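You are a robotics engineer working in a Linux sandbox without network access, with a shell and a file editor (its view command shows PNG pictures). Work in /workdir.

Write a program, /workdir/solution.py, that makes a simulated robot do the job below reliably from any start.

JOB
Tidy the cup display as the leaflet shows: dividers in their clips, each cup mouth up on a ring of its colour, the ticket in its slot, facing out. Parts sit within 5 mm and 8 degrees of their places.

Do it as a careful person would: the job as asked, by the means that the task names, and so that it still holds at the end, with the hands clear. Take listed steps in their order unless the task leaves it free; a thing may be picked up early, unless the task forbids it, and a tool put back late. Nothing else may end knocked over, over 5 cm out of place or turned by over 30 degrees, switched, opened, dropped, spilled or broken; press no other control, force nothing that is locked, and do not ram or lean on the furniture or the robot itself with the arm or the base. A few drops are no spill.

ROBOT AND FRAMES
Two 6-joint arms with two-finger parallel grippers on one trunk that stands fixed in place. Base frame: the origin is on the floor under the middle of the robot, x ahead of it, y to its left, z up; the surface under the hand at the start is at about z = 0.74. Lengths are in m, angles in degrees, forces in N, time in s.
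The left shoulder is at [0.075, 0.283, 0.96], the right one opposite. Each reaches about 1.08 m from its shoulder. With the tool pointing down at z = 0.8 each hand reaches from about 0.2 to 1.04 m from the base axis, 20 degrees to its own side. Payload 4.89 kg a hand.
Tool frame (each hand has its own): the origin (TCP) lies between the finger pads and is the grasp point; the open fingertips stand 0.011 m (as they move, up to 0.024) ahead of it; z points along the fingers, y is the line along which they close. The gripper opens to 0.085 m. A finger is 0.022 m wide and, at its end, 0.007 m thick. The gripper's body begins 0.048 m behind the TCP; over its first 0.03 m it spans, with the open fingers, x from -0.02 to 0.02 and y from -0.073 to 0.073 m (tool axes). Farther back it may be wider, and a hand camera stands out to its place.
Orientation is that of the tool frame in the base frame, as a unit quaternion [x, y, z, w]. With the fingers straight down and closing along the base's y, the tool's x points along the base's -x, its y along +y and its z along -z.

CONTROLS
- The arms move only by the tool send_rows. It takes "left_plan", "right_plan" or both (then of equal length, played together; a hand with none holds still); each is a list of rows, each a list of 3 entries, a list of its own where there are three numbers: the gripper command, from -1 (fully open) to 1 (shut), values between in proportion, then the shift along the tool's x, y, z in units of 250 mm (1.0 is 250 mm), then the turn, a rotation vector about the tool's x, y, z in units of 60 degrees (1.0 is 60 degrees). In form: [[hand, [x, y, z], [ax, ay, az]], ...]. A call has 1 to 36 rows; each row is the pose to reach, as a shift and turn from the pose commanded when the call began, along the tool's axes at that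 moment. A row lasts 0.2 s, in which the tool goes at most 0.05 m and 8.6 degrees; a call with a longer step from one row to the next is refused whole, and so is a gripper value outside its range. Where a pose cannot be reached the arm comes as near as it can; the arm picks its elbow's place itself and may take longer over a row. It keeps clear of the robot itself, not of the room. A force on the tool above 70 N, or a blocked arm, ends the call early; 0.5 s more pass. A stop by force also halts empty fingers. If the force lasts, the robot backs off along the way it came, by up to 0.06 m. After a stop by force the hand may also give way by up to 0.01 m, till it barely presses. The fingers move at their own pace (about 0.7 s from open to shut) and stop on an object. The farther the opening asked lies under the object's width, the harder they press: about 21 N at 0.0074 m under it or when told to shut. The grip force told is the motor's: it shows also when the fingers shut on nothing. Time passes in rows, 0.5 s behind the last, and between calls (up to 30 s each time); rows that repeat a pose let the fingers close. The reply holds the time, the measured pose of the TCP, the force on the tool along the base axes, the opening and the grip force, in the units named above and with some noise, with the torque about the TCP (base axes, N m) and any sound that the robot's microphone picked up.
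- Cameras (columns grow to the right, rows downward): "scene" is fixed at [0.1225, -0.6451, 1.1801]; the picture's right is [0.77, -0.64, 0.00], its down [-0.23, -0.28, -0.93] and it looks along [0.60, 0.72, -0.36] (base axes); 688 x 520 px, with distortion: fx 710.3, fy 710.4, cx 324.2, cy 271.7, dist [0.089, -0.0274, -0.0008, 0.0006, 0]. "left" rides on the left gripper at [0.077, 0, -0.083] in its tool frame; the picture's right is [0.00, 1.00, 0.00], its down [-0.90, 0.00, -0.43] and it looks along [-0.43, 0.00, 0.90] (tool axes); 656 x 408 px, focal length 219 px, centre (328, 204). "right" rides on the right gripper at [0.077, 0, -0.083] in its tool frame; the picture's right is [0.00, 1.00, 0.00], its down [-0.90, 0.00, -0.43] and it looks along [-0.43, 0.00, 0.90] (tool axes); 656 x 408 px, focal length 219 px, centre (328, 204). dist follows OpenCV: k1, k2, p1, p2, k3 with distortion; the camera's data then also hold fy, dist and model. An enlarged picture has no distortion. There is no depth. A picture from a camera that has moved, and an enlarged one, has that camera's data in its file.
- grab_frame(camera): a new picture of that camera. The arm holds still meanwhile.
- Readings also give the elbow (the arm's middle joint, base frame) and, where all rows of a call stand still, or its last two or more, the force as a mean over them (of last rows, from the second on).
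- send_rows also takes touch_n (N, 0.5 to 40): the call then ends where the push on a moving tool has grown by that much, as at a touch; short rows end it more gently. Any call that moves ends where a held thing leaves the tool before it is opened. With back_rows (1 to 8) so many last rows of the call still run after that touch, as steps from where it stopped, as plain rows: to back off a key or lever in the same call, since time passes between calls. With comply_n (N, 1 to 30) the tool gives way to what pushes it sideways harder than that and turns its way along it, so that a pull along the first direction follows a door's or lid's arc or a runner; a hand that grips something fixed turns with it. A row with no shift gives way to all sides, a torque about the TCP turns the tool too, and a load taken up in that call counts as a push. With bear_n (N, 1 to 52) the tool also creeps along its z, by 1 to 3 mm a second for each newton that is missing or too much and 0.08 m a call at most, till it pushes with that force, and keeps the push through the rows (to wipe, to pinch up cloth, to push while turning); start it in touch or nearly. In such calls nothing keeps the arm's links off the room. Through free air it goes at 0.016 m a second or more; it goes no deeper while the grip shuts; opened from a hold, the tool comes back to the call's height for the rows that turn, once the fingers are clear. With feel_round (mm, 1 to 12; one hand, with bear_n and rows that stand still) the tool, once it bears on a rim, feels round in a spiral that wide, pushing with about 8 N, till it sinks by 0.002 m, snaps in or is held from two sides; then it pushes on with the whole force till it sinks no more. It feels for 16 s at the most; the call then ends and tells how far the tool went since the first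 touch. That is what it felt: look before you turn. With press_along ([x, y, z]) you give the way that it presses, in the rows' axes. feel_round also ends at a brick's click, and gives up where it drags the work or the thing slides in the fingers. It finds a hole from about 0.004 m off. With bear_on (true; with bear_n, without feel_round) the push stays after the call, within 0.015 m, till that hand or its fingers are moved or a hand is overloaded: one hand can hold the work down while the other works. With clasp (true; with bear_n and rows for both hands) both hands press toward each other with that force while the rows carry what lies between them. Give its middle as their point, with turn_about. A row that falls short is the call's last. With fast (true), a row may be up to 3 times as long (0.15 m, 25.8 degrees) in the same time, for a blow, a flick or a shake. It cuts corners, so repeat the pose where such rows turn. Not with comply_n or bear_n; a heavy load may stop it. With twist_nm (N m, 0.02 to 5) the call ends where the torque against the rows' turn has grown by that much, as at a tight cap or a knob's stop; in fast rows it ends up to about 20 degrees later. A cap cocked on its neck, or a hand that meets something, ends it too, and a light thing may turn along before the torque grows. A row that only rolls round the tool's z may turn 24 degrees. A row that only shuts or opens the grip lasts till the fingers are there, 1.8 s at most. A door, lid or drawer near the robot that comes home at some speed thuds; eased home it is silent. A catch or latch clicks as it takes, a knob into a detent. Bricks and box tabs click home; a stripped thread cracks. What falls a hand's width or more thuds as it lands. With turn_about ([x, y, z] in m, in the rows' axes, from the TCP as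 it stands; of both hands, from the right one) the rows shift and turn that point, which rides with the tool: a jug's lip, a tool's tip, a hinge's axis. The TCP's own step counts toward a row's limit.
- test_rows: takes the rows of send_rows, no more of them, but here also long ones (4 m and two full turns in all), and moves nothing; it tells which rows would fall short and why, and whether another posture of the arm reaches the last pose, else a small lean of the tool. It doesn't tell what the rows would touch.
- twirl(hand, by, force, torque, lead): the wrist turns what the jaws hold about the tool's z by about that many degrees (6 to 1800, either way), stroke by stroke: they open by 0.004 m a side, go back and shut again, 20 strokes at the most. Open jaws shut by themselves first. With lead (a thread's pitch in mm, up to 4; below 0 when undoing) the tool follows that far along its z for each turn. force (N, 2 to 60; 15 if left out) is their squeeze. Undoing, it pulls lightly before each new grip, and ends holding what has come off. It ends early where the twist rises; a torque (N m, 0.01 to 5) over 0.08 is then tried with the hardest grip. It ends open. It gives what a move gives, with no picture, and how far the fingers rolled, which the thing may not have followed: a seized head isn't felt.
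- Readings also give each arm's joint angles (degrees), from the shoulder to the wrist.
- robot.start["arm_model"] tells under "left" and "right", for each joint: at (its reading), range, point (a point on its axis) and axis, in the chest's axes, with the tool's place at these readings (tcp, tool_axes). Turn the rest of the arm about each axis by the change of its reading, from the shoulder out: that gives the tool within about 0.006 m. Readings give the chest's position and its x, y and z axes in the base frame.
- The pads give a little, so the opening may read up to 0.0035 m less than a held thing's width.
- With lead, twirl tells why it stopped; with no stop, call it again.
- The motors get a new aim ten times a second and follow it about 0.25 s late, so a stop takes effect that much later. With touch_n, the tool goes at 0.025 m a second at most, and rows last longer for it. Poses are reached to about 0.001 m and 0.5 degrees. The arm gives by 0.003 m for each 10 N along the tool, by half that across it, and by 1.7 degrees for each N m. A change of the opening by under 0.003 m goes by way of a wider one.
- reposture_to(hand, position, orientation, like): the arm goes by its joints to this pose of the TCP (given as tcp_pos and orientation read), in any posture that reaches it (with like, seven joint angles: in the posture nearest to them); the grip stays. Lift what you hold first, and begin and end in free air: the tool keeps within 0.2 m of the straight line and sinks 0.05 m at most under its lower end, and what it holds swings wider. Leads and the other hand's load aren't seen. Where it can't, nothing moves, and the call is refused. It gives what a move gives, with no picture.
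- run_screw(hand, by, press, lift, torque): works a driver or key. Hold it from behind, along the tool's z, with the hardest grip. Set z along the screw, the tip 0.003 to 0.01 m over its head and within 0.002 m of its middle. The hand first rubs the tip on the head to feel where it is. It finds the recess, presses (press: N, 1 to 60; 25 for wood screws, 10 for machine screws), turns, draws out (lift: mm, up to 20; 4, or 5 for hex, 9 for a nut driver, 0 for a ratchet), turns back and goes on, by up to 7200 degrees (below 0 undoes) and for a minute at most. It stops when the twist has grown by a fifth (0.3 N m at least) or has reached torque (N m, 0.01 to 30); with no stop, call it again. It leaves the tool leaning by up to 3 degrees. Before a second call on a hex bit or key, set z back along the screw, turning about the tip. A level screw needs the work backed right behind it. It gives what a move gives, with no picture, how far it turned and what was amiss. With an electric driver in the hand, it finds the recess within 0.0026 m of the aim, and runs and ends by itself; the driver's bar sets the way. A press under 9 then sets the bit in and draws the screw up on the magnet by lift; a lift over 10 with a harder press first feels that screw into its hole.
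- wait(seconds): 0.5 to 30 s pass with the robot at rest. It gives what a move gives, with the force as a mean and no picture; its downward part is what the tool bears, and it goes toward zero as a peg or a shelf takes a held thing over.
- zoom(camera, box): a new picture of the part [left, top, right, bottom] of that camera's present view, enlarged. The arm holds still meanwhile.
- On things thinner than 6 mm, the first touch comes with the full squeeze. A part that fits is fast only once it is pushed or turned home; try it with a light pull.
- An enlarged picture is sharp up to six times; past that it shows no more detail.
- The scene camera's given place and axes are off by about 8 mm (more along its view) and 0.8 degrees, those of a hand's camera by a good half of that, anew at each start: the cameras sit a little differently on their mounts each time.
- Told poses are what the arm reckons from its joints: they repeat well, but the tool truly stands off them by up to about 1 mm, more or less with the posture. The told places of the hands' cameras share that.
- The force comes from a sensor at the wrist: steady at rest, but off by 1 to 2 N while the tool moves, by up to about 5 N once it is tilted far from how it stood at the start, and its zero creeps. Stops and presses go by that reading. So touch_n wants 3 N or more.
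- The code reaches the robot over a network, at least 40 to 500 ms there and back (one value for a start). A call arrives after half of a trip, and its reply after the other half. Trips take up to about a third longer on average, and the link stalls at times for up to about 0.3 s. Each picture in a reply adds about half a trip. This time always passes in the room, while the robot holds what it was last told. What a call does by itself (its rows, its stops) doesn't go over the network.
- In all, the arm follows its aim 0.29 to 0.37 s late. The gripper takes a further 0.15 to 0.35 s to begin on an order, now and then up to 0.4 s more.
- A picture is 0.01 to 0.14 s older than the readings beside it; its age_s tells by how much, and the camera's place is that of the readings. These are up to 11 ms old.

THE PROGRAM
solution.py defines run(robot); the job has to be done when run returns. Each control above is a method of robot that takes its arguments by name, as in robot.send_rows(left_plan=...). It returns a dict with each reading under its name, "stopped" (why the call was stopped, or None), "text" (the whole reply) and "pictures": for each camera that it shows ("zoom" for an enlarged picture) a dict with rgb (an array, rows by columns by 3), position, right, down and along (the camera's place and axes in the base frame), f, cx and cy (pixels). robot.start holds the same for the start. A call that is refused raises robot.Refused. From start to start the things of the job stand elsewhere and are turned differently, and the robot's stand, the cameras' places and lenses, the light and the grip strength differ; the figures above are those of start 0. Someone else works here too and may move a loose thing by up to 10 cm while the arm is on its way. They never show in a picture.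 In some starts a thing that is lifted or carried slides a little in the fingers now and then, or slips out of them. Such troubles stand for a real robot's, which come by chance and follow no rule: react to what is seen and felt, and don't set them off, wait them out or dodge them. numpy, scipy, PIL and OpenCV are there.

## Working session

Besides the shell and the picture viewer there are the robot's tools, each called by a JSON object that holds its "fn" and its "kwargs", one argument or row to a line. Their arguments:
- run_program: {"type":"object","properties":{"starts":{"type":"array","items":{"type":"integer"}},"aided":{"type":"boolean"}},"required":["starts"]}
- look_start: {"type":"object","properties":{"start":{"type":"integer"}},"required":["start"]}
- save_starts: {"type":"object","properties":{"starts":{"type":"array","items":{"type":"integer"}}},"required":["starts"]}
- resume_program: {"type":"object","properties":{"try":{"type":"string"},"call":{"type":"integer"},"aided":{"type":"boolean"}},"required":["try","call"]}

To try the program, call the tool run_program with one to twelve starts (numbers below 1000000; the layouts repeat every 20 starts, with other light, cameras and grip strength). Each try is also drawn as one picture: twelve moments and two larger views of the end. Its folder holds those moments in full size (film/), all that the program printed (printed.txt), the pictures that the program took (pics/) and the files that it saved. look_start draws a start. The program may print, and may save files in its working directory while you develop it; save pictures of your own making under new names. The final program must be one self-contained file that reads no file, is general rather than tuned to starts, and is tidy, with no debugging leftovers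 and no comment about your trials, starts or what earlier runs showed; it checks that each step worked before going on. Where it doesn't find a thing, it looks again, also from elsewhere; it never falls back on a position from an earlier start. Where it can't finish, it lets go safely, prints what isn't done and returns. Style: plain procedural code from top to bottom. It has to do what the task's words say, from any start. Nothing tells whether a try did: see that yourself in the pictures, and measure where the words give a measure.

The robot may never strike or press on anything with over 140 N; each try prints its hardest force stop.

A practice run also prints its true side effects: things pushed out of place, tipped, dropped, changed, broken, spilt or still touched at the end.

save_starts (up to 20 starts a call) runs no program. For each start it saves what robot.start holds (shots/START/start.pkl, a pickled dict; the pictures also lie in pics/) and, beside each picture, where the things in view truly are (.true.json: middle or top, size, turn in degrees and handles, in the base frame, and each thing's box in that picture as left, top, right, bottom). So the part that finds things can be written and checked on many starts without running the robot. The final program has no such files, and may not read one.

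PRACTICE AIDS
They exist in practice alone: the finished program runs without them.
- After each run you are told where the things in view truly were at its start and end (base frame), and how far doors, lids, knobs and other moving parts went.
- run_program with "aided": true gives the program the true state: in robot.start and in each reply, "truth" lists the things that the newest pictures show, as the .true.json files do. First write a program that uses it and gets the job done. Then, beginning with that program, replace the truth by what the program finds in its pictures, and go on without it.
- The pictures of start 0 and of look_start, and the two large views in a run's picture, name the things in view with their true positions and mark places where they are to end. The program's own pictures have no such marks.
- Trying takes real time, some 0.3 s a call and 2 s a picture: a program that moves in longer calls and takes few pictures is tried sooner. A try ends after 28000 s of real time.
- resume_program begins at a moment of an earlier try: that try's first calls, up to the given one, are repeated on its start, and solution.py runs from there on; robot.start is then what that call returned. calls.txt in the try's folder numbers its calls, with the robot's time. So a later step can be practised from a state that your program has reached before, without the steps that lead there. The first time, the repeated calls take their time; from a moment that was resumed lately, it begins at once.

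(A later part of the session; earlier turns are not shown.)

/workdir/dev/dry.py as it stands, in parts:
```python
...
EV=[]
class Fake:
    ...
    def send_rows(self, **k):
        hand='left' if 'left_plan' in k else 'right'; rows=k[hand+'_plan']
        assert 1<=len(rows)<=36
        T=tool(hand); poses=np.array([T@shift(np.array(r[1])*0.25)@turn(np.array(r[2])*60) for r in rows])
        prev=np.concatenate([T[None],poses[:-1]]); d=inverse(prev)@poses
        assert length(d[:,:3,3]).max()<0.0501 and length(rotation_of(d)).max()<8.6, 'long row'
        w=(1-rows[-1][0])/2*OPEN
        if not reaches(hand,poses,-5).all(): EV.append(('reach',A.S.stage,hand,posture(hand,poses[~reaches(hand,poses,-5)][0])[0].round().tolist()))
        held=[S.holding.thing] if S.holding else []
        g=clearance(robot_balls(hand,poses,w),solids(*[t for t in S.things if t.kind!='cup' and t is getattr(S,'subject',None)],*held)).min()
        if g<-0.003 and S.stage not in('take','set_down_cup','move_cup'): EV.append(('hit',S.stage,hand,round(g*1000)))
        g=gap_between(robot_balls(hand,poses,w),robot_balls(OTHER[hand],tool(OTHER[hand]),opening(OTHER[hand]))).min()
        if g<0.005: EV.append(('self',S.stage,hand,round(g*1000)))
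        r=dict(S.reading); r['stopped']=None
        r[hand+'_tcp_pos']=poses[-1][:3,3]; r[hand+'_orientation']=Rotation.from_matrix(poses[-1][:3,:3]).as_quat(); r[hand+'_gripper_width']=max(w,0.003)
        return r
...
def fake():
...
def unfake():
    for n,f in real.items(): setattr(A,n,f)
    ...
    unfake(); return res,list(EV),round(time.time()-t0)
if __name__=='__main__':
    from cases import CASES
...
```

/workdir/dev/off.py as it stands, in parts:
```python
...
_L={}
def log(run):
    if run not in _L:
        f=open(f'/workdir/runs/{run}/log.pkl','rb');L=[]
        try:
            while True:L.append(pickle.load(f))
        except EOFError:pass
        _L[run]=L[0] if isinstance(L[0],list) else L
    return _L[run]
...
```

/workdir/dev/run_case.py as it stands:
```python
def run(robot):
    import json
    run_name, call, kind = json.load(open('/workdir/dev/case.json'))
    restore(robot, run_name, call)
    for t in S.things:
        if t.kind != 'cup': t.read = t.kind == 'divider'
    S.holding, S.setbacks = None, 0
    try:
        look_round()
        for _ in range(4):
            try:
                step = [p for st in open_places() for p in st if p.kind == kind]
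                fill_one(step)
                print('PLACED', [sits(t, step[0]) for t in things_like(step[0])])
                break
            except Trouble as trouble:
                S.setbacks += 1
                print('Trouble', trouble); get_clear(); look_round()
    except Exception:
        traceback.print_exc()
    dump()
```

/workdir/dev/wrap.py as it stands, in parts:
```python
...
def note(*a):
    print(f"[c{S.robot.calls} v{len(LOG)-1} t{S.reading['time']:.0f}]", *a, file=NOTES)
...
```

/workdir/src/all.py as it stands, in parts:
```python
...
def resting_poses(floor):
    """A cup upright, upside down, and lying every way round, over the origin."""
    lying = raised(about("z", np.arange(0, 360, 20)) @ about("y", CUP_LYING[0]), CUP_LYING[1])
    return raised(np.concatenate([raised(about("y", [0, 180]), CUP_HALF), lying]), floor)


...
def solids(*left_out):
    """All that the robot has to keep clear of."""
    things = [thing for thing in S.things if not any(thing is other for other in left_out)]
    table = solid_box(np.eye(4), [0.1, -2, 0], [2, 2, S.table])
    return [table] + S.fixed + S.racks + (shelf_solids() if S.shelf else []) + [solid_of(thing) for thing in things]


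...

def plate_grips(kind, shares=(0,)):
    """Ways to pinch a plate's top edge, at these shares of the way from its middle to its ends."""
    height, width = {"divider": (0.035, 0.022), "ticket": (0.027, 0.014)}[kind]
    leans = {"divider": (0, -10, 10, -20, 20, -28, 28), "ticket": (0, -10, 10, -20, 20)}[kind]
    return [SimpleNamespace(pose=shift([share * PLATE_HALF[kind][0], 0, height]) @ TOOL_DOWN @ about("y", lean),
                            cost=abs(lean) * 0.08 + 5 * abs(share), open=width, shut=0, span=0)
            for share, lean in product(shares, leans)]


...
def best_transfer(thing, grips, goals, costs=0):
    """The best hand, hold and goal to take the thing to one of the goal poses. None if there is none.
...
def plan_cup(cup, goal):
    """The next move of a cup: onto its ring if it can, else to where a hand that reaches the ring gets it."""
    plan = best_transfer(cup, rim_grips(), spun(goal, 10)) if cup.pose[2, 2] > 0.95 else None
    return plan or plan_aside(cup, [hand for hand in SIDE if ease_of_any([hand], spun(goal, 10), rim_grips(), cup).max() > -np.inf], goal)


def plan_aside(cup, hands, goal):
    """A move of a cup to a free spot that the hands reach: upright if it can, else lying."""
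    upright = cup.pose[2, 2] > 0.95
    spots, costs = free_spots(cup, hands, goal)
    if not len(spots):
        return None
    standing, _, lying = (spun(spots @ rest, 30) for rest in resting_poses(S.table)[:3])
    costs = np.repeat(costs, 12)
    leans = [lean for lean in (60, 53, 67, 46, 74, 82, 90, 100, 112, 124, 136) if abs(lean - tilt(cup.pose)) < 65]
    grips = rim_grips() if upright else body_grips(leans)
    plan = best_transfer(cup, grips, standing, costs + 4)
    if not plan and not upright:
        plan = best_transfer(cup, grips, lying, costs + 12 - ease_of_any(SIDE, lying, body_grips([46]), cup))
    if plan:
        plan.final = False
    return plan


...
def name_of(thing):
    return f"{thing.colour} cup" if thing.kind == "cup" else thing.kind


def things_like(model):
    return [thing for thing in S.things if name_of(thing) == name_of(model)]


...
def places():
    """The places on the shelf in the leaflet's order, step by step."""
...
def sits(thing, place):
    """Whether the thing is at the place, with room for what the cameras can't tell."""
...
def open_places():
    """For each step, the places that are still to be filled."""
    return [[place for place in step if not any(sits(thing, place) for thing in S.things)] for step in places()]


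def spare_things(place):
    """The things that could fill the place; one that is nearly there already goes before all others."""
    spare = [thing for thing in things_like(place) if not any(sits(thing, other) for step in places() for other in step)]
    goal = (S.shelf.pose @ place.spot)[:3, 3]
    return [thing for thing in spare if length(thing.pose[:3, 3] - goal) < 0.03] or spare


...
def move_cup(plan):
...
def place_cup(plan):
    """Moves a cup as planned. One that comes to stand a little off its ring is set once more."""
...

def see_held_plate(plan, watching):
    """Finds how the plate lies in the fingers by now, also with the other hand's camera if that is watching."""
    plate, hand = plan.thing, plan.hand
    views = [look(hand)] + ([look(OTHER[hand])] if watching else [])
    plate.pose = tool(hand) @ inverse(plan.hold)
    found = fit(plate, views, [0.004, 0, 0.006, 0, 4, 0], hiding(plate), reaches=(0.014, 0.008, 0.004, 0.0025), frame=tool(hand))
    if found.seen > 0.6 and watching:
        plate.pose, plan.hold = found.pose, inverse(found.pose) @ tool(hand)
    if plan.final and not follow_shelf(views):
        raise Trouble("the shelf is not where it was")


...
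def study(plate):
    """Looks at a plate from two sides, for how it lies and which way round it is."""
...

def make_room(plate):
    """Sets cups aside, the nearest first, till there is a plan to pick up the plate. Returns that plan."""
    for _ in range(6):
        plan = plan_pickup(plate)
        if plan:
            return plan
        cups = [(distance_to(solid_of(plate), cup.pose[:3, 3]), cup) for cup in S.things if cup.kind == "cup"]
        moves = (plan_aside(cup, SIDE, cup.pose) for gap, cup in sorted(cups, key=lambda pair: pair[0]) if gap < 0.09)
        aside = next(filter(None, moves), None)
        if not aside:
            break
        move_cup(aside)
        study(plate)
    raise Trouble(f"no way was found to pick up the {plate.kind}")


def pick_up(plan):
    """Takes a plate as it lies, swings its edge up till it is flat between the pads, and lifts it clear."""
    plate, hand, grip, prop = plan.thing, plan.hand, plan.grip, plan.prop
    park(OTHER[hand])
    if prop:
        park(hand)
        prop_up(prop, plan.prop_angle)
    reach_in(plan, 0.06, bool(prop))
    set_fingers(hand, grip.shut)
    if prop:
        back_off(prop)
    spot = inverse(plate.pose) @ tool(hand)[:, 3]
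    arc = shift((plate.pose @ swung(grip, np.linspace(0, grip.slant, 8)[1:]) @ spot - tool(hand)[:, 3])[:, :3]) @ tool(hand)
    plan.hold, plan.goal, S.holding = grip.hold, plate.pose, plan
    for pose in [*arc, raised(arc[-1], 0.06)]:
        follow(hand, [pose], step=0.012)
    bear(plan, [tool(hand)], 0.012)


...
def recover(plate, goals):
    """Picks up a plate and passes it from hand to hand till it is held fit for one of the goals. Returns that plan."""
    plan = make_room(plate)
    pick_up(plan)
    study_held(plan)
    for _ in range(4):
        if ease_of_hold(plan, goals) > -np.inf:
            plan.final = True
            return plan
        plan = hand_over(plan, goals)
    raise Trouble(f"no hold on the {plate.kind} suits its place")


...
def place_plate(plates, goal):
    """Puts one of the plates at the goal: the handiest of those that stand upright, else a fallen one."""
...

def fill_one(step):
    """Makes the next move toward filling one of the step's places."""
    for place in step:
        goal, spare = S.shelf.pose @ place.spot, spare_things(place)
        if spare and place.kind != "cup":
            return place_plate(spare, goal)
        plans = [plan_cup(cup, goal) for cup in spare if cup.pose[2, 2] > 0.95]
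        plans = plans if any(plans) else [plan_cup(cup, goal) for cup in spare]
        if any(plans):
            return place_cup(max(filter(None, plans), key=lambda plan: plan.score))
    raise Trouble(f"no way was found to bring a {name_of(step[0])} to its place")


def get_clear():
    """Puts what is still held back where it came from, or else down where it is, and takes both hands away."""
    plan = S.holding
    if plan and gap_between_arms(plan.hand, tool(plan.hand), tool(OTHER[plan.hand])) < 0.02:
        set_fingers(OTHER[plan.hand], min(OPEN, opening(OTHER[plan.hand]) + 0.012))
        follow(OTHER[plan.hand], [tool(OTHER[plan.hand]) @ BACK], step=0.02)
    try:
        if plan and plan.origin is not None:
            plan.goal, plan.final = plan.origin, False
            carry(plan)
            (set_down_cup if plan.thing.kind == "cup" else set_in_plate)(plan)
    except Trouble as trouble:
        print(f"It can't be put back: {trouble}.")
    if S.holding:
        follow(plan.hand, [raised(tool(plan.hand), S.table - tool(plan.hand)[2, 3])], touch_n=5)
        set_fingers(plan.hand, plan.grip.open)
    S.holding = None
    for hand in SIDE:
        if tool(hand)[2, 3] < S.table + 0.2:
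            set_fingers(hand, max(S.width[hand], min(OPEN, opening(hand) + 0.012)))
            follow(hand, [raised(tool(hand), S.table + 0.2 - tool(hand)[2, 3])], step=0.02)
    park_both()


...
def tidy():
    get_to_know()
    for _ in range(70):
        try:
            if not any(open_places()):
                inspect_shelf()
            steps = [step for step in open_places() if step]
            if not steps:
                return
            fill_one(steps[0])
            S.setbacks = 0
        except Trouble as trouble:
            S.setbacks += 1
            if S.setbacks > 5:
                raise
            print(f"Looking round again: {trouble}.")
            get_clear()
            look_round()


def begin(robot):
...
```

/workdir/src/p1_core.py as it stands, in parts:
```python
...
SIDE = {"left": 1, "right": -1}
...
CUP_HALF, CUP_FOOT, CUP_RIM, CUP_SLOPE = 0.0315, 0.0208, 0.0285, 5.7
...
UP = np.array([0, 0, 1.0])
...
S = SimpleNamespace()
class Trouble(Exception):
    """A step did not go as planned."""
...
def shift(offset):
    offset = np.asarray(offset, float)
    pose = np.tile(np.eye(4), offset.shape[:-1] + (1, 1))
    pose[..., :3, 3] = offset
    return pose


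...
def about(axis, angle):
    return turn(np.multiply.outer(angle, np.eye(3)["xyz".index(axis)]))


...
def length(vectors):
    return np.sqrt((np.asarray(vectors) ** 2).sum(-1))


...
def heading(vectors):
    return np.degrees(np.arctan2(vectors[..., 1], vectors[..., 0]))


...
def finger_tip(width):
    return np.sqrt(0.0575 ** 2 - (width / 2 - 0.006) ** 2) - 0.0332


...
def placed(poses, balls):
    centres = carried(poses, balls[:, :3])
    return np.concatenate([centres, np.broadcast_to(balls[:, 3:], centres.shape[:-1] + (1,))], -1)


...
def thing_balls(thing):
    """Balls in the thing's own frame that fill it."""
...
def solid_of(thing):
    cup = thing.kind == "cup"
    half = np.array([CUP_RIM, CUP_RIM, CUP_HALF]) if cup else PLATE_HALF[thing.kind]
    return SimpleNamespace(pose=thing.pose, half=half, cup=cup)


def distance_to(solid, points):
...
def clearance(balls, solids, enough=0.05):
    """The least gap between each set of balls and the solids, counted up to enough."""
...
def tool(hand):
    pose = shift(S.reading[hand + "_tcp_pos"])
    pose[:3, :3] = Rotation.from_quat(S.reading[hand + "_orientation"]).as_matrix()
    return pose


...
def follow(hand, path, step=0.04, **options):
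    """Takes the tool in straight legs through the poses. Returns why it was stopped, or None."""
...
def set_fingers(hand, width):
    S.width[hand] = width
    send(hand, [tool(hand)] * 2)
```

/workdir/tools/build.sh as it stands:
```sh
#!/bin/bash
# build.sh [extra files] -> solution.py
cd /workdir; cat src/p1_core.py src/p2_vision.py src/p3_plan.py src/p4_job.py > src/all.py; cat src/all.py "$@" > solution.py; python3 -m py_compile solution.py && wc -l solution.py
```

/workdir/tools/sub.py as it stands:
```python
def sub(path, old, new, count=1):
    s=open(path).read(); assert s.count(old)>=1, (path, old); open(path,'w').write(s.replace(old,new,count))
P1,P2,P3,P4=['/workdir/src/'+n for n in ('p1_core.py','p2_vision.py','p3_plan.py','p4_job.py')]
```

```bash
cd /workdir; cat > /tmp/e4.py <<'E'
import sys; sys.path.insert(0,'/workdir/tools')
from sub import *
sub(P3,'''def plate_grips(kind''','''def end_grips():
    """Ways to hold a lying cup gently by its mouth and its foot, for where there is no room beside it."""
    return [SimpleNamespace(pose=about("z", roll) @ about("y", 90) @ about("z", flip) @ shift(-finger_tip(2 * CUP_HALF) * UP),
                            cost=3 + 0.03 * abs(roll), open=2 * CUP_HALF + 0.01, span=2 * CUP_HALF)
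            for roll, flip in product((0, -15, 15, -30, 30, -45, 45), (90, -90))]


def plate_grips(kind''')
sub(P3,'plan = best_transfer(cup, grips, lying, costs','plan = best_transfer(cup, grips + end_grips(), lying, costs')
sub(P4,'''def spare_things(place):
    """The things that could fill the place; one that is nearly there already goes before all others."""
    spare = [thing for thing in things_like(place) if not any(sits(thing, other) for step in places() for other in step)]
''','''def seated(thing):
    return any(sits(thing, place) for step in places() for place in step)


def in_the_way(place):
    """The stray cups that take up room that the place needs."""
    balls = placed(S.shelf.pose @ place.spot, thing_balls(place))
    return [cup for cup in S.things if cup.kind == "cup" and clearance(balls, [solid_of(cup)]) < 0.001 and not seated(cup)]


def spare_things(place):
    """The things that could fill the place; one that is nearly there already goes before all others."""
    spare = [thing for thing in things_like(place) if not seated(thing)]
''')
s=open(P4).read()
a=s.index('def make_room(plate):'); b=s.index('def pick_up(plan):')
s=s[:a]+s[b:]
open(P4,'w').write(s)
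sub(P4,'''def see_held_plate(plan, watching):''','''def make_room(thing, planner):
    """Sets cups aside, the nearest first, till the planner has a plan for the thing. Returns that plan."""
    for _ in range(6):
        plan = planner(thing)
        if plan:
            return plan
        cups = [(distance_to(solid_of(thing), cup.pose[:3, 3]), cup) for cup in S.things if cup.kind == "cup" and cup is not thing]
        moves = (plan_aside(cup, SIDE, cup.pose) for gap, cup in sorted(cups, key=lambda pair: pair[0]) if gap < 0.09)
        aside = next(filter(None, moves), None)
        if not aside:
            break
        move_cup(aside)
        if thing.kind != "cup":
            study(thing)
    raise Trouble(f"no way was found to pick up the {name_of(thing)}")


def see_held_plate(plan, watching):''')
sub(P4,'plan = make_room(plate)','plan = make_room(plate, plan_pickup)')
s=open(P4).read()
a=s.index('def fill_one(step):'); b=s.index('def get_clear():')
s=s[:a]+'''def free_cup(cup, step):
    """Moves a cup that may be hemmed in: toward a free ring of the step if it has its colour, else out of the way."""
    goals = [S.shelf.pose @ place.spot for place in step
             if name_of(place) == name_of(cup) and all(other is cup for other in in_the_way(place))]
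    goal = min(goals, key=lambda goal: length((goal - cup.pose)[:3, 3]), default=None)
    place_cup(make_room(cup, lambda cup: plan_cup(cup, goal) if goals else plan_aside(cup, SIDE, cup.pose)))


def fill_one(steps):
    """Makes the next move toward filling a place of the first of the steps. Stray cups are cleared away before all else."""
    strays = [cup for step in steps for place in step for cup in in_the_way(place)]
    if strays:
        return free_cup(max(strays, key=lambda cup: cup.pose[2, 3]), steps[0])
    for place in steps[0]:
        goal, spare = S.shelf.pose @ place.spot, spare_things(place)
        if spare and place.kind != "cup":
            return place_plate(spare, goal)
        plans = [plan_cup(cup, goal) for cup in spare if cup.pose[2, 2] > 0.95]
        plans = plans if any(plans) else [plan_cup(cup, goal) for cup in spare]
        if any(plans):
            return place_cup(max(filter(None, plans), key=lambda plan: plan.score))
    spare = [cup for place in steps[0] for cup in spare_things(place)]
    if not spare:
        raise Trouble(f"a {name_of(steps[0][0])} is nowhere to be seen")
    return free_cup(spare[S.setbacks % len(spare)], steps[0])


'''+s[b:]
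s=s.replace('fill_one(steps[0])','fill_one(steps)')
open(P4,'w').write(s)
E
python3 /tmp/e4.py; tools/build.sh; sed -i 's/fill_one(step)/fill_one([step])/' dev/run_case.py; cd dev; cat > mc.py <<'E'
from dry import *
import off
def base(run):
    L=log(run); last=None
    for e in L:
        st=pickle.loads(e['state'])
        if sum(t.kind=='divider' and t.pose[2,3]>0.794 for t in st['things'])==2 and len(st['things'])==12 and st['holding'] is None:
            begin(SimpleNamespace(start=L[0]['reading'])); vars(S).update(st); S.reading=dict(e['reading']); break
    for t in S.things:
        if t.kind!='cup': t.read=True
    off._L.clear()
    return pickle.dumps({k:v for k,v in vars(S).items() if k!='robot'})
if __name__=='__main__':
  rng=np.random.default_rng(int(sys.argv[1]))
  for run in sys.argv[3:]:
    B=base(run)
    for trial in range(int(sys.argv[2])):
        vars(S).update(pickle.loads(B))
        rings=[p for st in places()[1:4] for p in st]; k=rng.integers(0,9)
        for p in rings[:k]: spare_things(p)[0].pose=S.shelf.pose@p.spot
        cup=spare_things(rings[k])[0]
        kind=rng.choice(3,p=[0.1,0.1,0.8])
        for _ in range(3000):
            local=shift([*rng.uniform(-0.11,0.11,2),0])@about('z',rng.uniform(0,360))@resting_poses(0)[kind]
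            cup.pose=S.shelf.pose@local
            obs=[so for so in solids(cup)[1:] if so.half[2]!=0.006 or so.half[0]<0.1]
            if clearance(placed(cup.pose,thing_balls(cup)),obs)>-0.001: break
        else: continue
        fake(); EV.clear(); S.stage=''; t0=time.time(); res='ok'
        try:
            for _ in range(8):
                steps=[s for s in open_places() if s]
                if not any(in_the_way(p) for s in steps for p in s): break
                A.fill_one(steps)
            else: res='LOOP'
        except Exception as e: res='FAIL '+repr(e)[:70]
        unfake()
        print(run[-7:],'k',k,'kind',kind,(local[:2,3]*1000).round(),round(heading(local[:3,2])),res,EV.count('move_cup'),[e for e in EV if not isinstance(e,str)][:2],round(time.time()-t0),flush=True)
E
(timeout 550 python3 mc.py 1 14 023_start20 023_start21 023_start22 > /tmp/m1.txt 2>&1 &) ; timeout 550 python3 mc.py 2 14 023_start24 023_start28 023_start37 > /tmp/m2.txt 2>&1; sleep 20; cat /tmp/m1.txt /tmp/m2.txt | cut -c1-170
```

```text
1925 solution.py
start20 k 4 kind 2 [  8. -37.] -76 ok 1 [] 1
start20 k 4 kind 2 [-65. -52.] -90 ok 1 [] 1
start20 k 0 kind 2 [  9. -49.] 58 ok 1 [] 1
start20 k 2 kind 2 [2. 2.] -89 ok 1 [] 1
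start20 k 0 kind 2 [40. 63.] 69 ok 1 [] 1
start20 k 1 kind 2 [-63.  31.] -70 ok 1 [] 1
start20 k 8 kind 1 [-81.   1.] -77 ok 1 [] 1
start20 k 8 kind 2 [-62. -19.] 167 ok 2 [] 2
start20 k 8 kind 2 [-64.  -5.] -28 ok 1 [] 1
start20 k 7 kind 2 [-49. -60.] -91 ok 2 [] 2
start20 k 6 kind 2 [-52. -36.] 175 ok 1 [] 1
start20 k 8 kind 2 [-58.  -4.] -89 ok 3 [] 3
start20 k 1 kind 0 [-39. -60.] 0 ok 1 [] 0
start20 k 1 kind 2 [-0. 18.] -168 ok 1 [] 1
start21 k 0 kind 2 [63.  9.] -130 ok 1 [] 1
start21 k 0 kind 2 [32. 37.] -53 ok 1 [] 1
start21 k 4 kind 2 [-45. -36.] 158 ok 1 [] 1
start21 k 0 kind 2 [-39.  -8.] 127 ok 1 [] 1
start21 k 5 kind 2 [-46.  12.] 140 ok 1 [] 1
start21 k 6 kind 2 [-61.  -7.] 1 ok 1 [] 1
start21 k 7 kind 2 [-61.  -5.] 87 ok 2 [] 2
start21 k 6 kind 2 [-64.   2.] 115 ok 1 [] 1
start21 k 4 kind 2 [-66. -22.] 41 ok 1 [] 1
start21 k 5 kind 2 [-63.  -5.] -65 ok 1 [] 1
start21 k 5 kind 0 [-53. -43.] 0 ok 1 [] 0
start21 k 7 kind 2 [-55. -41.] -170 ok 1 [] 1
start21 k 2 kind 2 [-72. -41.] -105 ok 1 [] 1
start21 k 2 kind 2 [  7. -70.] 107 ok 2 [] 2
start22 k 0 kind 2 [-57.  20.] 92 ok 1 [] 1
start22 k 6 kind 2 [-61.  10.] -12 ok 1 [] 1
start22 k 2 kind 2 [-30.   7.] 1 ok 1 [] 1
start22 k 6 kind 1 [-55. -41.] 67 ok 1 [] 1
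start22 k 8 kind 2 [-81.   1.] 81 ok 3 [] 3
start22 k 1 kind 2 [26. 27.] 157 ok 1 [] 1
start22 k 1 kind 2 [-17.  35.] 32 ok 1 [] 1
start22 k 4 kind 2 [ -8. -63.] 154 ok 2 [] 2
start22 k 5 kind 2 [-28.  -5.] 17 ok 1 [] 1
start22 k 8 kind 0 [-74.   4.] 0 ok 1 [] 0
start22 k 6 kind 2 [-76. -30.] -99 ok 1 [] 1
start22 k 0 kind 1 [69. 36.] -21 ok 1 [] 0
start22 k 6 kind 0 [-76.  58.] 0 ok 1 [] 0
start22 k 5 kind 2 [-7.  6.] -148 ok 2 [] 2
start24 k 7 kind 2 [-67. -72.] 65 ok 2 [] 1
start24 k 2 kind 2 [26.  1.] -23 ok 1 [] 1
start24 k 7 kind 2 [-96. -69.] 164 ok 2 [] 2
start24 k 6 kind 2 [-65. -53.] 168 ok 2 [] 2
start24 k 4 kind 1 [-57. -76.] 141 ok 1 [] 1
start24 k 7 kind 2 [-56.  -7.] 128 ok 2 [] 2
start24 k 8 kind 2 [-65.  10.] -18 ok 2 [] 2
start24 k 1 kind 2 [  5. -39.] 0 ok 1 [] 1
start24 k 5 kind 2 [-73.  56.] -62 ok 1 [] 1
start24 k 2 kind 2 [ 54. -13.] 17 ok 1 [] 1
start24 k 4 kind 0 [-66.   4.] 0 ok 1 [] 0
start24 k 5 kind 2 [ 4. -6.] 121 ok 2 [] 2
start24 k 2 kind 2 [ 3. -6.] -154 ok 1 [] 1
start24 k 7 kind 0 [-78. -10.] 0 ok 1 [] 0
start28 k 3 kind 1 [-63.  16.] 155 ok 1 [] 1
start28 k 1 kind 2 [ 20. -41.] 80 ok 1 [] 1
start28 k 6 kind 2 [-72.  73.] -176 ok 2 [] 2
start28 k 7 kind 0 [-63. -53.] 0 ok 1 [] 0
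start28 k 4 kind 1 [-78.  43.] 35 ok 1 [] 1
start28 k 3 kind 2 [-70. -65.] -25 ok 1 [] 1
start28 k 1 kind 2 [-48.  61.] -119 ok 1 [] 1
start28 k 5 kind 2 [-69. -11.] -52 ok 1 [] 1
start28 k 5 kind 2 [-42.  21.] -7 ok 1 [] 1
start28 k 5 kind 2 [-55.  25.] -61 ok 1 [] 1
start28 k 8 kind 2 [-58.   8.] 81 ok 3 [] 3
start28 k 0 kind 2 [-19. -10.] 75 ok 1 [] 1
start28 k 7 kind 0 [-76. -77.] 0 ok 1 [] 0
start28 k 7 kind 2 [-75.  -9.] -70 ok 1 [] 1
start37 k 1 kind 2 [-84. -50.] -84 ok 1 [] 1
start37 k 1 kind 2 [-7. -3.] 149 ok 1 [] 1
start37 k 8 kind 2 [-72.   4.] 108 ok 3 [] 3
start37 k 7 kind 1 [-68. -19.] 99 ok 1 [] 1
start37 k 5 kind 2 [-62.  48.] -47 ok 1 [] 1
start37 k 4 kind 2 [-31. -67.] -71 ok 1 [] 1
start37 k 7 kind 2 [-96. -75.] 18 ok 1 [] 1
start37 k 4 kind 2 [-10. -69.] 113 ok 1 [] 1
start37 k 5 kind 1 [18.  4.] -24 ok 3 [] 2
start37 k 8 kind 1 [-54.  -6.] 105 ok 3 [] 2
start37 k 3 kind 1 [-75. -44.] -179 ok 1 [] 1
start37 k 4 kind 2 [-70.  69.] -98 ok 2 [] 2
start37 k 6 kind 2 [-58.  24.] 136 ok 2 [] 2
start37 k 4 kind 2 [-52.  15.] 170 ok 1 [] 1
```

```bash
cd /workdir; cat > dev/inject.py <<'E'
_bear, _carry = bear, carry
INJ = SimpleNamespace(rng=None, armed=False, counts={}, want=None)
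def carry(plan):
    if INJ.rng is None:
        INJ.rng = r = np.random.default_rng(int(S.robot.start['pictures']['left']['rgb'].astype(int).sum()))
        INJ.want = {'divider': [r.integers(2)] if r.random() < INJECT[0] else [], 'ticket': [0] if r.random() < INJECT[1] else [],
                    'cup': list(r.choice(np.arange(1, 10), INJECT[2], replace=False))}
    kind = plan.thing.kind
    if plan.final:
        n = INJ.counts[kind] = INJ.counts.get(kind, -1) + 1
        INJ.armed = n in INJ.want[kind]
    _carry(plan)
def bear(plan, path, step):
    if INJ.armed and len(path) > 3:
        INJ.armed = False
        k = int(INJ.rng.uniform(0.55 if plan.thing.kind == 'cup' else 0.15, 0.95) * (len(path) - 2))
        _bear(plan, path[:k + 1], step)
        note('## INJECT', name_of(plan.thing), f'{k}/{len(path)}', np.round(plan.thing.pose[:3, 3], 3))
        S.width[plan.hand] = 0.012
        follow(plan.hand, [path[k], path[k + 1], path[k + 1], path[k + 1]])
        set_fingers(plan.hand, 0)
        path = [tool(plan.hand)]
    return _bear(plan, path, step)
E
echo "INJECT = (0.6, 0.7, 2)" > dev/inject_cfg.py; tools/build.sh dev/wrap.py dev/spies.py dev/inject.py dev/inject_cfg.py dev/run_full.py; cp -r src src_032
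```

```text
2058 solution.py
```

{"fn": "run_program", "kwargs": {
  "starts": [100,102,104,107,110,119],
  "aided": true
}}

```text
start 100: the program ran to its end; ended at 1307 s after 746 calls; force stops 0; side effects: none; picture: runs/032_start100/film.png
truly, at the start (base frame, m): cup display shelf middle [0.678, 0.023, 0.766], turned -92.0 degrees; shelf divider middle [0.665, -0.25, 0.791], turned 0.0 degrees; shelf divider middle [0.665, -0.295, 0.791], turned 0.0 degrees; cup price ticket middle [0.645, -0.34, 0.767], turned -180.0 degrees; blue paper cup middle [0.478, 0.094, 0.765], turned -40.0 degrees; orange paper cup middle [0.518, 0.33, 0.771], turned 116.0 degrees; green paper cup middle [0.889, 0.31, 0.771], turned 8.0 degrees; blue paper cup middle [0.658, 0.346, 0.765], turned 179.0 degrees; orange paper cup middle [0.666, 0.214, 0.765], turned 26.0 degrees; green paper cup middle [0.742, 0.385, 0.765], turned -90.0 degrees; green paper cup middle [0.491, -0.097, 0.765], turned -118.0 degrees; blue paper cup middle [0.649, -0.16, 0.771], turned -16.0 degrees; orange paper cup middle [0.76, -0.179, 0.765], turned 54.0 degrees; name plate middle [0.555, -0.51, 0.764], turned -90.0 degrees; cup display leaflet middle [0.921, 0.022, 0.873], turned -91.0 degrees
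truly, at the end (base frame, m): cup display shelf middle [0.678, 0.023, 0.766], turned -92.0 degrees; shelf divider middle [0.692, 0.132, 0.797], turned -2.0 degrees; shelf divider middle [0.684, -0.087, 0.797], turned -2.0 degrees; cup price ticket middle [0.564, 0.028, 0.773], turned -92.0 degrees; blue paper cup middle [0.685, -0.043, 0.783], turned -32.0 degrees; orange paper cup middle [0.687, 0.022, 0.783], turned -53.0 degrees; green paper cup middle [0.756, 0.087, 0.783], turned -4.0 degrees; blue paper cup middle [0.618, -0.042, 0.783], turned 108.0 degrees; orange paper cup middle [0.621, 0.024, 0.783], turned 30.0 degrees; green paper cup middle [0.623, 0.092, 0.783], turned 168.0 degrees; green paper cup middle [0.69, 0.089, 0.783], turned -96.0 degrees; blue paper cup middle [0.751, -0.047, 0.783], turned -10.0 degrees; orange paper cup middle [0.753, 0.021, 0.783], turned -99.0 degrees; name plate middle [0.555, -0.51, 0.764], turned -90.0 degrees; square pole middle [0.555, -0.63, 0.788], turned -90.0 degrees; top rail middle [0.645, -0.54, 0.758], turned -90.0 degrees
Looking round again: the orange cup has left the fingers.
Looking round again: the green cup has left the fingers.
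Looking round again: the green cup has left the fingers.
Looking round again: the green cup has left the fingers.
Looking round again: the green cup has left the fingers.
Looking round again: the ticket has left the fingers.
The display is tidy.
END 1.7 1.5 0.6 0.6 1.1 1.2 1.5 0.9 1.0 0.9 1.8 1.2y-180
sim 1306.7 real 1505 calls 746 views 185 MB 324

start 102: the program ran to its end; ended at 1493 s after 915 calls; force stops 0; side effects: none; picture: runs/032_start102/film.png
truly, at the start (base frame, m): cup display shelf middle [0.647, 0.021, 0.766], turned -96.0 degrees; shelf divider middle [0.665, -0.25, 0.791], turned 0.0 degrees; shelf divider middle [0.665, -0.295, 0.791], turned 0.0 degrees; cup price ticket middle [0.645, -0.34, 0.767], turned -180.0 degrees; blue paper cup middle [0.584, 0.217, 0.765], turned -77.0 degrees; orange paper cup middle [0.491, 0.332, 0.771], turned 93.0 degrees; green paper cup middle [0.415, 0.059, 0.771], turned 75.0 degrees; blue paper cup middle [0.637, 0.315, 0.765], turned -136.0 degrees; orange paper cup middle [0.74, 0.222, 0.765], turned 18.0 degrees; green paper cup middle [0.748, 0.339, 0.765], turned -139.0 degrees; green paper cup middle [0.562, -0.196, 0.765], turned -104.0 degrees; blue paper cup middle [0.661, -0.172, 0.771], turned -23.0 degrees; orange paper cup middle [0.774, -0.179, 0.765], turned 87.0 degrees; name plate middle [0.555, -0.51, 0.764], turned -90.0 degrees; top rail middle [0.645, -0.54, 0.758], turned -90.0 degrees; figure cassette middle [0.74, -0.54, 0.796], turned -90.0 degrees
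truly, at the end (base frame, m): cup display shelf middle [0.647, 0.022, 0.766], turned -96.0 degrees; shelf divider middle [0.669, 0.13, 0.797], turned -6.0 degrees; shelf divider middle [0.645, -0.088, 0.797], turned -6.0 degrees; cup price ticket middle [0.534, 0.035, 0.773], turned -96.0 degrees; blue paper cup middle [0.583, -0.037, 0.783], turned 45.0 degrees; orange paper cup middle [0.723, 0.013, 0.783], turned 62.0 degrees; green paper cup middle [0.73, 0.081, 0.783], turned 87.0 degrees; blue paper cup middle [0.649, -0.045, 0.783], turned -158.0 degrees; orange paper cup middle [0.657, 0.022, 0.783], turned 130.0 degrees; green paper cup middle [0.597, 0.095, 0.783], turned 153.0 degrees; green paper cup middle [0.664, 0.087, 0.783], turned -66.0 degrees; blue paper cup middle [0.715, -0.054, 0.783], turned -16.0 degrees; orange paper cup middle [0.589, 0.028, 0.783], turned 163.0 degrees; name plate middle [0.555, -0.51, 0.764], turned -90.0 degrees; square pole middle [0.555, -0.63, 0.788], turned -90.0 degrees; top rail middle [0.645, -0.54, 0.758], turned -90.0 degrees
Looking round again: the divider has left the fingers.
Looking round again: the orange cup has left the fingers.
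Looking round again: the ticket has left the fingers.
Looking round again: the ticket does not go in.
Looking round again: the ticket does not go in.
The display is tidy.
END 1.5 1.7/1 1.0 1.2 1.1 1.3 1.0 1.7 0.8 1.8 0.7 0.7y-180
sim 1492.9 real 1892 calls 915 views 277 MB 326

start 104: the program ran to its end; ended at 1918 s after 994 calls; force stops 0; side effects: none; picture: runs/032_start104/film.png
truly, at the start (base frame, m): cup display shelf middle [0.738, -0.018, 0.766], turned -89.0 degrees; shelf divider middle [0.765, -0.3, 0.791], turned 0.0 degrees; shelf divider middle [0.765, -0.345, 0.791], turned 0.0 degrees; cup price ticket middle [0.745, -0.39, 0.767], turned -180.0 degrees; blue paper cup middle [0.662, 0.166, 0.765], turned -70.0 degrees; orange paper cup middle [0.546, 0.13, 0.771], turned -88.0 degrees; green paper cup middle [1.018, 0.293, 0.771], turned 149.0 degrees; blue paper cup middle [0.739, 0.287, 0.765], turned -170.0 degrees; orange paper cup middle [0.812, 0.167, 0.765], turned -18.0 degrees; green paper cup middle [0.877, 0.262, 0.765], turned -80.0 degrees; green paper cup middle [0.665, -0.245, 0.765], turned -85.0 degrees; blue paper cup middle [0.757, -0.235, 0.771], turned 175.0 degrees; orange paper cup middle [0.856, -0.21, 0.765], turned 78.0 degrees; name plate middle [0.655, -0.56, 0.764], turned -90.0 degrees; figure cassette middle [0.84, -0.59, 0.796], turned -90.0 degrees; top rail middle [0.745, -0.59, 0.758], turned -90.0 degrees
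truly, at the end (base frame, m): cup display shelf middle [0.738, -0.018, 0.766], turned -89.0 degrees; shelf divider middle [0.746, 0.091, 0.797], turned 1.0 degrees; shelf divider middle [0.75, -0.127, 0.797], turned 1.0 degrees; cup price ticket middle [0.624, -0.021, 0.773], turned -89.0 degrees; blue paper cup middle [0.748, -0.084, 0.783], turned -109.0 degrees; orange paper cup middle [0.814, -0.017, 0.783], turned -100.0 degrees; green paper cup middle [0.812, 0.051, 0.783], turned 139.0 degrees; blue paper cup middle [0.682, -0.086, 0.783], turned 92.0 degrees; orange paper cup middle [0.68, -0.02, 0.783], turned -77.0 degrees; green paper cup middle [0.745, 0.049, 0.783], turned -167.0 degrees; green paper cup middle [0.679, 0.048, 0.783], turned -91.0 degrees; blue paper cup middle [0.815, -0.083, 0.783], turned -169.0 degrees; orange paper cup middle [0.746, -0.018, 0.783], turned 75.0 degrees; name plate middle [0.655, -0.56, 0.764], turned -90.0 degrees; top rail middle [0.745, -0.59, 0.758], turned -90.0 degrees
Looking round again: the blue cup has left the fingers.
Looking round again: the orange cup is not where it was.
Looking round again: the green cup has left the fingers.
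Looking round again: the orange cup has left the fingers.
Looking round again: the orange cup has left the fingers.
Looking round again: the orange cup has left the fingers.
Looking round again: the orange cup has left the fingers.
Looking round again: the green cup has left the fingers.
Looking round again: the ticket has left the fingers.
The display is tidy.
END 2.4/1 1.6/2 0.7 0.6 0.9 0.6 1.0 0.9 0.9 1.0 0.9 0.9y180
sim 1917.9 real 2086 calls 994 views 249 MB 324

start 107: the program ran to its end; ended at 1234 s after 674 calls; force stops 0; side effects: none; picture: runs/032_start107/film.png
truly, at the start (base frame, m): cup display shelf middle [0.562, 0.113, 0.766], turned 178.0 degrees; shelf divider middle [0.665, -0.15, 0.791], turned 0.0 degrees; shelf divider middle [0.665, -0.195, 0.791], turned 0.0 degrees; cup price ticket middle [0.645, -0.24, 0.767], turned -180.0 degrees; blue paper cup middle [0.522, 0.299, 0.765], turned -61.0 degrees; orange paper cup middle [0.409, 0.417, 0.771], turned 127.0 degrees; green paper cup middle [0.664, 0.306, 0.771], turned -63.0 degrees; blue paper cup middle [0.658, 0.433, 0.765], turned -174.0 degrees; orange paper cup middle [0.77, 0.317, 0.765], turned -10.0 degrees; green paper cup middle [0.829, 0.448, 0.765], turned -93.0 degrees; green paper cup middle [0.511, -0.082, 0.765], turned -114.0 degrees; blue paper cup middle [0.655, -0.077, 0.771], turned 163.0 degrees; orange paper cup middle [0.768, -0.052, 0.765], turned 86.0 degrees; name plate middle [0.555, -0.41, 0.764], turned -90.0 degrees
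truly, at the end (base frame, m): cup display shelf middle [0.562, 0.113, 0.766], turned 178.0 degrees; shelf divider middle [0.671, 0.1, 0.797], turned 88.0 degrees; shelf divider middle [0.453, 0.106, 0.797], turned 88.0 degrees; cup price ticket middle [0.566, 0.228, 0.773], turned 178.0 degrees; blue paper cup middle [0.495, 0.106, 0.783], turned -108.0 degrees; orange paper cup middle [0.559, 0.037, 0.783], turned 80.0 degrees; green paper cup middle [0.626, 0.035, 0.783], turned -92.0 degrees; blue paper cup middle [0.496, 0.174, 0.783], turned 103.0 degrees; orange paper cup middle [0.561, 0.104, 0.783], turned -28.0 degrees; green paper cup middle [0.63, 0.169, 0.783], turned -143.0 degrees; green paper cup middle [0.629, 0.102, 0.783], turned -80.0 degrees; blue paper cup middle [0.493, 0.038, 0.783], turned 169.0 degrees; orange paper cup middle [0.564, 0.172, 0.783], turned 171.0 degrees; square pole middle [0.555, -0.53, 0.788], turned -90.0 degrees; name plate middle [0.555, -0.41, 0.764], turned -90.0 degrees; top rail middle [0.645, -0.44, 0.758], turned -90.0 degrees
Looking round again: the blue cup has left the fingers.
Looking round again: the blue cup has left the fingers.
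Looking round again: the ticket has left the fingers.
Looking round again: the ticket has left the fingers.
The display is tidy.
END 1.7/2 2.2/2 1.1 1.3 1.1 0.7 0.6 1.0 0.9 1.2 1.0 1.9/7y180
sim 1233.7 real 1407 calls 674 views 169 MB 401

start 110: the program ran to its end; ended at 968 s after 474 calls; force stops 0; side effects: none; picture: runs/032_start110/film.png
truly, at the start (base frame, m): cup display shelf middle [0.614, 0.015, 0.766], turned -88.0 degrees; shelf divider middle [0.665, -0.25, 0.791], turned 0.0 degrees; shelf divider middle [0.665, -0.295, 0.791], turned 0.0 degrees; cup price ticket middle [0.645, -0.34, 0.767], turned -180.0 degrees; blue paper cup middle [0.521, 0.219, 0.765], turned -41.0 degrees; orange paper cup middle [0.528, 0.327, 0.771], turned 118.0 degrees; green paper cup middle [0.663, 0.21, 0.771], turned -50.0 degrees; blue paper cup middle [0.642, 0.353, 0.765], turned -149.0 degrees; orange paper cup middle [0.767, 0.229, 0.765], turned -20.0 degrees; green paper cup middle [0.786, 0.356, 0.765], turned -137.0 degrees; green paper cup middle [0.428, -0.123, 0.765], turned -71.0 degrees; blue paper cup middle [0.648, -0.173, 0.771], turned -22.0 degrees; orange paper cup middle [0.743, -0.198, 0.765], turned 78.0 degrees
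truly, at the end (base frame, m): cup display shelf middle [0.614, 0.015, 0.766], turned -88.0 degrees; shelf divider middle [0.619, 0.126, 0.797], turned 2.0 degrees; shelf divider middle [0.629, -0.094, 0.797], turned 2.0 degrees; cup price ticket middle [0.645, -0.34, 0.767], turned -180.0 degrees; blue paper cup middle [0.629, -0.053, 0.783], turned -124.0 degrees; orange paper cup middle [0.69, 0.018, 0.783], turned 89.0 degrees; green paper cup middle [0.686, 0.084, 0.783], turned -53.0 degrees; blue paper cup middle [0.642, 0.353, 0.765], turned -149.0 degrees; orange paper cup middle [0.767, 0.229, 0.765], turned -20.0 degrees; green paper cup middle [0.786, 0.356, 0.765], turned -137.0 degrees; green paper cup middle [0.621, 0.083, 0.783], turned -52.0 degrees; blue paper cup middle [0.692, -0.047, 0.783], turned -13.0 degrees; orange paper cup middle [0.56, 0.041, 0.777], turned -61.0 degrees; name plate middle [0.555, -0.51, 0.764], turned -90.0 degrees; square pole middle [0.555, -0.63, 0.788], turned -90.0 degrees; top rail middle [0.645, -0.54, 0.758], turned -90.0 degrees
Looking round again: the orange cup has left the fingers.
Looking round again: the orange cup has left the fingers.
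Looking round again: the orange cup has left the fingers.
Looking round again: the orange cup has left the fingers.
Looking round again: the orange cup has left the fingers.
Giving up: the orange cup has left the fingers.
Not done: orange cup, green cup, blue cup, orange cup, ticket
END 0.8 2.1 1.5 2.0 0.6 1.3 3.9 67.4 68.1 70.6 29.2/83 379.0y88
sim 967.5 real 1066 calls 474 views 124 MB 324

start 119: the program ran to its end; ended at 1667 s after 876 calls; force stops 0; side effects: none; picture: runs/032_start119/film.png
truly, at the start (base frame, m): cup display shelf middle [0.605, 0.022, 0.766], turned 93.0 degrees; shelf divider middle [0.665, -0.25, 0.791], turned 0.0 degrees; shelf divider middle [0.665, -0.295, 0.791], turned 0.0 degrees; cup price ticket middle [0.645, -0.34, 0.767], turned -180.0 degrees; blue paper cup middle [0.545, 0.26, 0.765], turned -65.0 degrees; orange paper cup middle [0.541, 0.373, 0.771], turned 101.0 degrees; green paper cup middle [0.656, 0.212, 0.771], turned -45.0 degrees; blue paper cup middle [0.652, 0.341, 0.765], turned -173.0 degrees; orange paper cup middle [0.748, 0.229, 0.765], turned 7.0 degrees; green paper cup middle [0.843, 0.311, 0.765], turned -107.0 degrees; green paper cup middle [0.564, -0.184, 0.765], turned -90.0 degrees; blue paper cup middle [0.664, -0.163, 0.771], turned -25.0 degrees; orange paper cup middle [0.758, -0.17, 0.765], turned 80.0 degrees; figure cassette middle [0.74, -0.54, 0.796], turned -90.0 degrees; name plate middle [0.555, -0.51, 0.764], turned -90.0 degrees; top rail middle [0.645, -0.54, 0.758], turned -90.0 degrees
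truly, at the end (base frame, m): cup display shelf middle [0.605, 0.024, 0.766], turned 93.0 degrees; shelf divider middle [0.6, -0.087, 0.797], turned 3.0 degrees; shelf divider middle [0.591, 0.132, 0.797], turned 3.0 degrees; cup price ticket middle [0.706, -0.036, 0.789], turned 107.0 degrees; blue paper cup middle [0.593, 0.091, 0.783], turned -108.0 degrees; orange paper cup middle [0.531, 0.021, 0.783], turned 71.0 degrees; green paper cup middle [0.532, -0.046, 0.783], turned -70.0 degrees; blue paper cup middle [0.661, 0.093, 0.783], turned -101.0 degrees; orange paper cup middle [0.596, 0.024, 0.783], turned -42.0 degrees; green paper cup middle [0.599, -0.043, 0.783], turned -139.0 degrees; green paper cup middle [0.667, -0.04, 0.783], turned -52.0 degrees; blue paper cup middle [0.526, 0.087, 0.783], turned 4.0 degrees; orange paper cup middle [0.663, 0.027, 0.783], turned 20.0 degrees; name plate middle [0.555, -0.51, 0.764], turned -90.0 degrees; square pole middle [0.555, -0.63, 0.788], turned -90.0 degrees; top rail middle [0.645, -0.54, 0.758], turned -90.0 degrees
Looking round again: the divider has left the fingers.
Looking round again: a green cup is not where it was.
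Looking round again: the orange cup has left the fingers.
Looking round again: the blue cup has left the fingers.
Looking round again: the ticket has left the fingers.
Looking round again: a ticket is nowhere to be seen.
Looking round again: a ticket is nowhere to be seen.
Looking round again: a ticket is nowhere to be seen.
Looking round again: a ticket is nowhere to be seen.
Giving up: a ticket is nowhere to be seen.
Not done: ticket
END 1.2 2.1/2 0.7 0.9 1.7 0.6 0.8 0.7 1.0 1.0 0.7 68.0y-166
sim 1666.7 real 1891 calls 876 views 252 MB 344
```

```bash
cd /workdir; cat tools/n.sh; tools/n.sh 032_start110 230 | grep -v "fit \|held" | tail -42
```

```text
#!/bin/bash
# n.sh run -> tidy notes
sed 's/Traceback.*Trouble: //; s/; the commanded pose.*//; s/stopped in row/R/; s/the force on the tool changed by as much as was asked/touch/; s/  */ /g; s/true tilt/tt/' /workdir/runs/$1/notes.txt | grep -v "fit shelf" | cut -c1-${2:-165}
[c115 v41 t246] == TAKE orange cup left lean 6 final 1 goal [0.69 0.018 0.784] tilt 0 score -0.1 at [528. 326.5 771.6] tilt 0.0 | err [ 0. -0.5 0.6] tt 0 yaw 118.0
[c122 v42 t263] gripped 0.0048 23.5 under 0
[c127 v43 t273] letgo 0.0048 22.6 [0.4 0.1 3.1] [0.2 0.6 0.2]
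[c130 v44 t276] done at [688.8 18.2 783.6] tilt 0.0 | err [-1.2 0.2 0.6] tt 0 yaw 89.0 [-0.8 0.2 0. ]
[c130 v44 t276] == TAKE green cup right lean 60 final 0 goal [ 0.38 -0.111 0.772] tilt 0 score -5.4 at [ 427.5 -122.4 765.1] tilt 83.0 | err [-0.5 0.6 0.1] tt 83 yaw -71.0
[c145 v46 t306] gripped 0.0532 0.6 under -2.5
[c150 v47 t314] letgo 0.0529 0.0 [ 3. 4.9 -1.2] [ 0.1 0.1 -0.2]
[c153 v48 t317] done at [ 379.6 -111.5 771.6] tilt 0.0 | err [-0.4 -0.5 0.6] tt 0 yaw -60.0 [-0.4 -0.9 0. ]
[c153 v48 t317] == TAKE green cup right lean 6 final 1 goal [0.62 0.082 0.784] tilt 0 score -0.0 at [ 379.6 -111.5 771.6] tilt 0.0 | err [-0.4 -0.5 0.6] tt 0 yaw -60.0
[c159 v49 t328] gripped 0.0048 23.5 under 0
[c164 v50 t337] letgo 0.0044 22.8 [ 0.1 -0.2 1.6] [ 0.3 -0.1 0.5]
[c167 v51 t340] done at [620.6 82.6 783.6] tilt 0.0 | err [-0.4 -0.4 0.6] tt 0 yaw -52.0 [0.6 0.3 0. ]
[c167 v51 t340] == TAKE blue cup left lean 60 final 0 goal [0.53 0.239 0.772] tilt 0 score -5.6 at [520.8 218.6 765.1] tilt 83.0 | err [-0.2 -0.4 0.1] tt 83 yaw -41.0
[c190 v53 t380] gripped 0.052 1.0 under -0.5
[c195 v54 t388] letgo 0.052 1.1 [-0.3 -0.9 -0.3] [ 0.9 0.2 -0.6]
[c198 v55 t392] done at [529.9 239.6 771.6] tilt 0.0 | err [-0.1 -0.4 0.6] tt 0 yaw -90.0 [-0.1 0.2 0. ]
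[c198 v55 t392] == TAKE blue cup left lean 6 final 1 goal [ 0.625 -0.052 0.784] tilt 0 score -0.0 at [529.9 239.6 771.6] tilt 0.0 | err [-0.1 -0.4 0.6] tt 0 yaw -90.0
[c204 v56 t403] gripped 0.0044 23.2 under 0
[c209 v57 t413] letgo 0.0044 22.7 [0.7 0. 1.6] [-0.5 0.3 0.3]
[c212 v58 t417] done at [623.7 -51.5 783.6] tilt 0.0 | err [-0.3 -0.5 0.6] tt 0 yaw -119.0 [-1.7 0.2 0. ]
[c212 v58 t417] == TAKE orange cup right lean 53 final 0 goal [ 0.43 -0.186 0.772] tilt 0 score -12.1 at [ 742.3 -198.1 765.1] tilt 83.0 | err [-0.7 -0.1 0.1] tt 83 yaw 78.0
[c231 v60 t452] gripped 0.0536 0.7 under -1.5
[c236 v61 t461] letgo 0.0532 0.7 [ 1.1 0. -1.2] [-0.8 0.5 -0.5]
[c239 v62 t464] done at [ 429.6 -185.2 771.6] tilt 0.0 | err [ 0.6 -0.2 0.6] tt 0 yaw 29.0 [-0.4 0.4 0. ]
[c239 v62 t464] == TAKE orange cup right lean 6 final 1 goal [0.623 0.015 0.784] tilt 0 score -0.1 at [ 429.6 -185.2 771.6] tilt 0.0 | err [ 0.6 -0.2 0.6] tt 0 yaw 29.0
[c245 v63 t477] gripped 0.0048 23.1 under 0
[c247 v63 t482] TROUBLE the orange cup has left the fingers | 
[c271 v73 t536] STOCK True 12 [('divider', [0.628, -0.095, 0.797], 0), ('divider', [0.619, 0.125, 0.797], 0), ('ticket', [0.645, -0.34, 0.766], 0), ('green cup', [0.62, 0.082, 0.784], 0), ('green cup', [0.785, 0.355, 0.765], 83), 
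[c271 v73 t536] == TAKE orange cup left lean 67 final 0 goal [ 0.38 -0.036 0.772] tilt 0 score -8.1 at [554.3 34.6 777.1] tilt 83.0 | err [ 0.3 -0.4 0.1] tt 83 yaw -63.0
[c294 v75 t579] TROUBLE the orange cup has left the fingers | 
[c319 v85 t635] STOCK True 12 [('divider', [0.628, -0.094, 0.797], 0), ('divider', [0.619, 0.126, 0.797], 0), ('ticket', [0.645, -0.34, 0.766], 0), ('green cup', [0.62, 0.082, 0.784], 0), ('green cup', [0.785, 0.355, 0.765], 83), 
[c319 v85 t635] == TAKE orange cup left lean 67 final 0 goal [ 0.38 -0.036 0.772] tilt 0 score -8.0 at [553.6 34.8 777.1] tilt 83.0 | err [-0.4 -0.2 0.1] tt 83 yaw -62.0
[c338 v87 t673] TROUBLE the orange cup has left the fingers | 
[c362 v97 t727] STOCK True 12 [('divider', [0.628, -0.094, 0.797], 0), ('divider', [0.619, 0.126, 0.797], 0), ('ticket', [0.645, -0.34, 0.766], 1), ('green cup', [0.621, 0.082, 0.784], 0), ('green cup', [0.785, 0.355, 0.765], 83),
[c362 v97 t727] == TAKE orange cup left lean 60 final 0 goal [0.38 0.039 0.772] tilt 0 score -9.2 at [555.3 36.4 777.1] tilt 83.0 | err [ 0.3 -0.6 0.1] tt 83 yaw -62.0
[c385 v99 t771] TROUBLE the orange cup has left the fingers | 
[c409 v109 t826] STOCK True 12 [('divider', [0.628, -0.095, 0.797], 0), ('divider', [0.619, 0.125, 0.797], 0), ('ticket', [0.645, -0.34, 0.766], 1), ('green cup', [0.62, 0.082, 0.784], 0), ('green cup', [0.785, 0.355, 0.765], 83),
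[c409 v109 t826] == TAKE orange cup left lean 60 final 0 goal [0.38 0.039 0.772] tilt 0 score -10.7 at [555.1 36.1 777.1] tilt 83.0 | err [ 0.1 -0.9 0.1] tt 83 yaw -62.0
[c428 v111 t864] TROUBLE the orange cup has left the fingers | 
[c452 v121 t919] STOCK True 12 [('divider', [0.628, -0.094, 0.797], 0), ('divider', [0.619, 0.126, 0.797], 0), ('ticket', [0.645, -0.34, 0.766], 1), ('green cup', [0.62, 0.082, 0.784], 0), ('green cup', [0.785, 0.355, 0.765], 83),
[c452 v121 t919] == TAKE orange cup left lean 67 final 0 goal [0.38 0.114 0.772] tilt 0 score -8.2 at [556.5 38. 777.1] tilt 83.0 | err [-0.5 -0. 0.1] tt 83 yaw -62.0
[c471 v123 t957] TROUBLE NoneType: None | 
```

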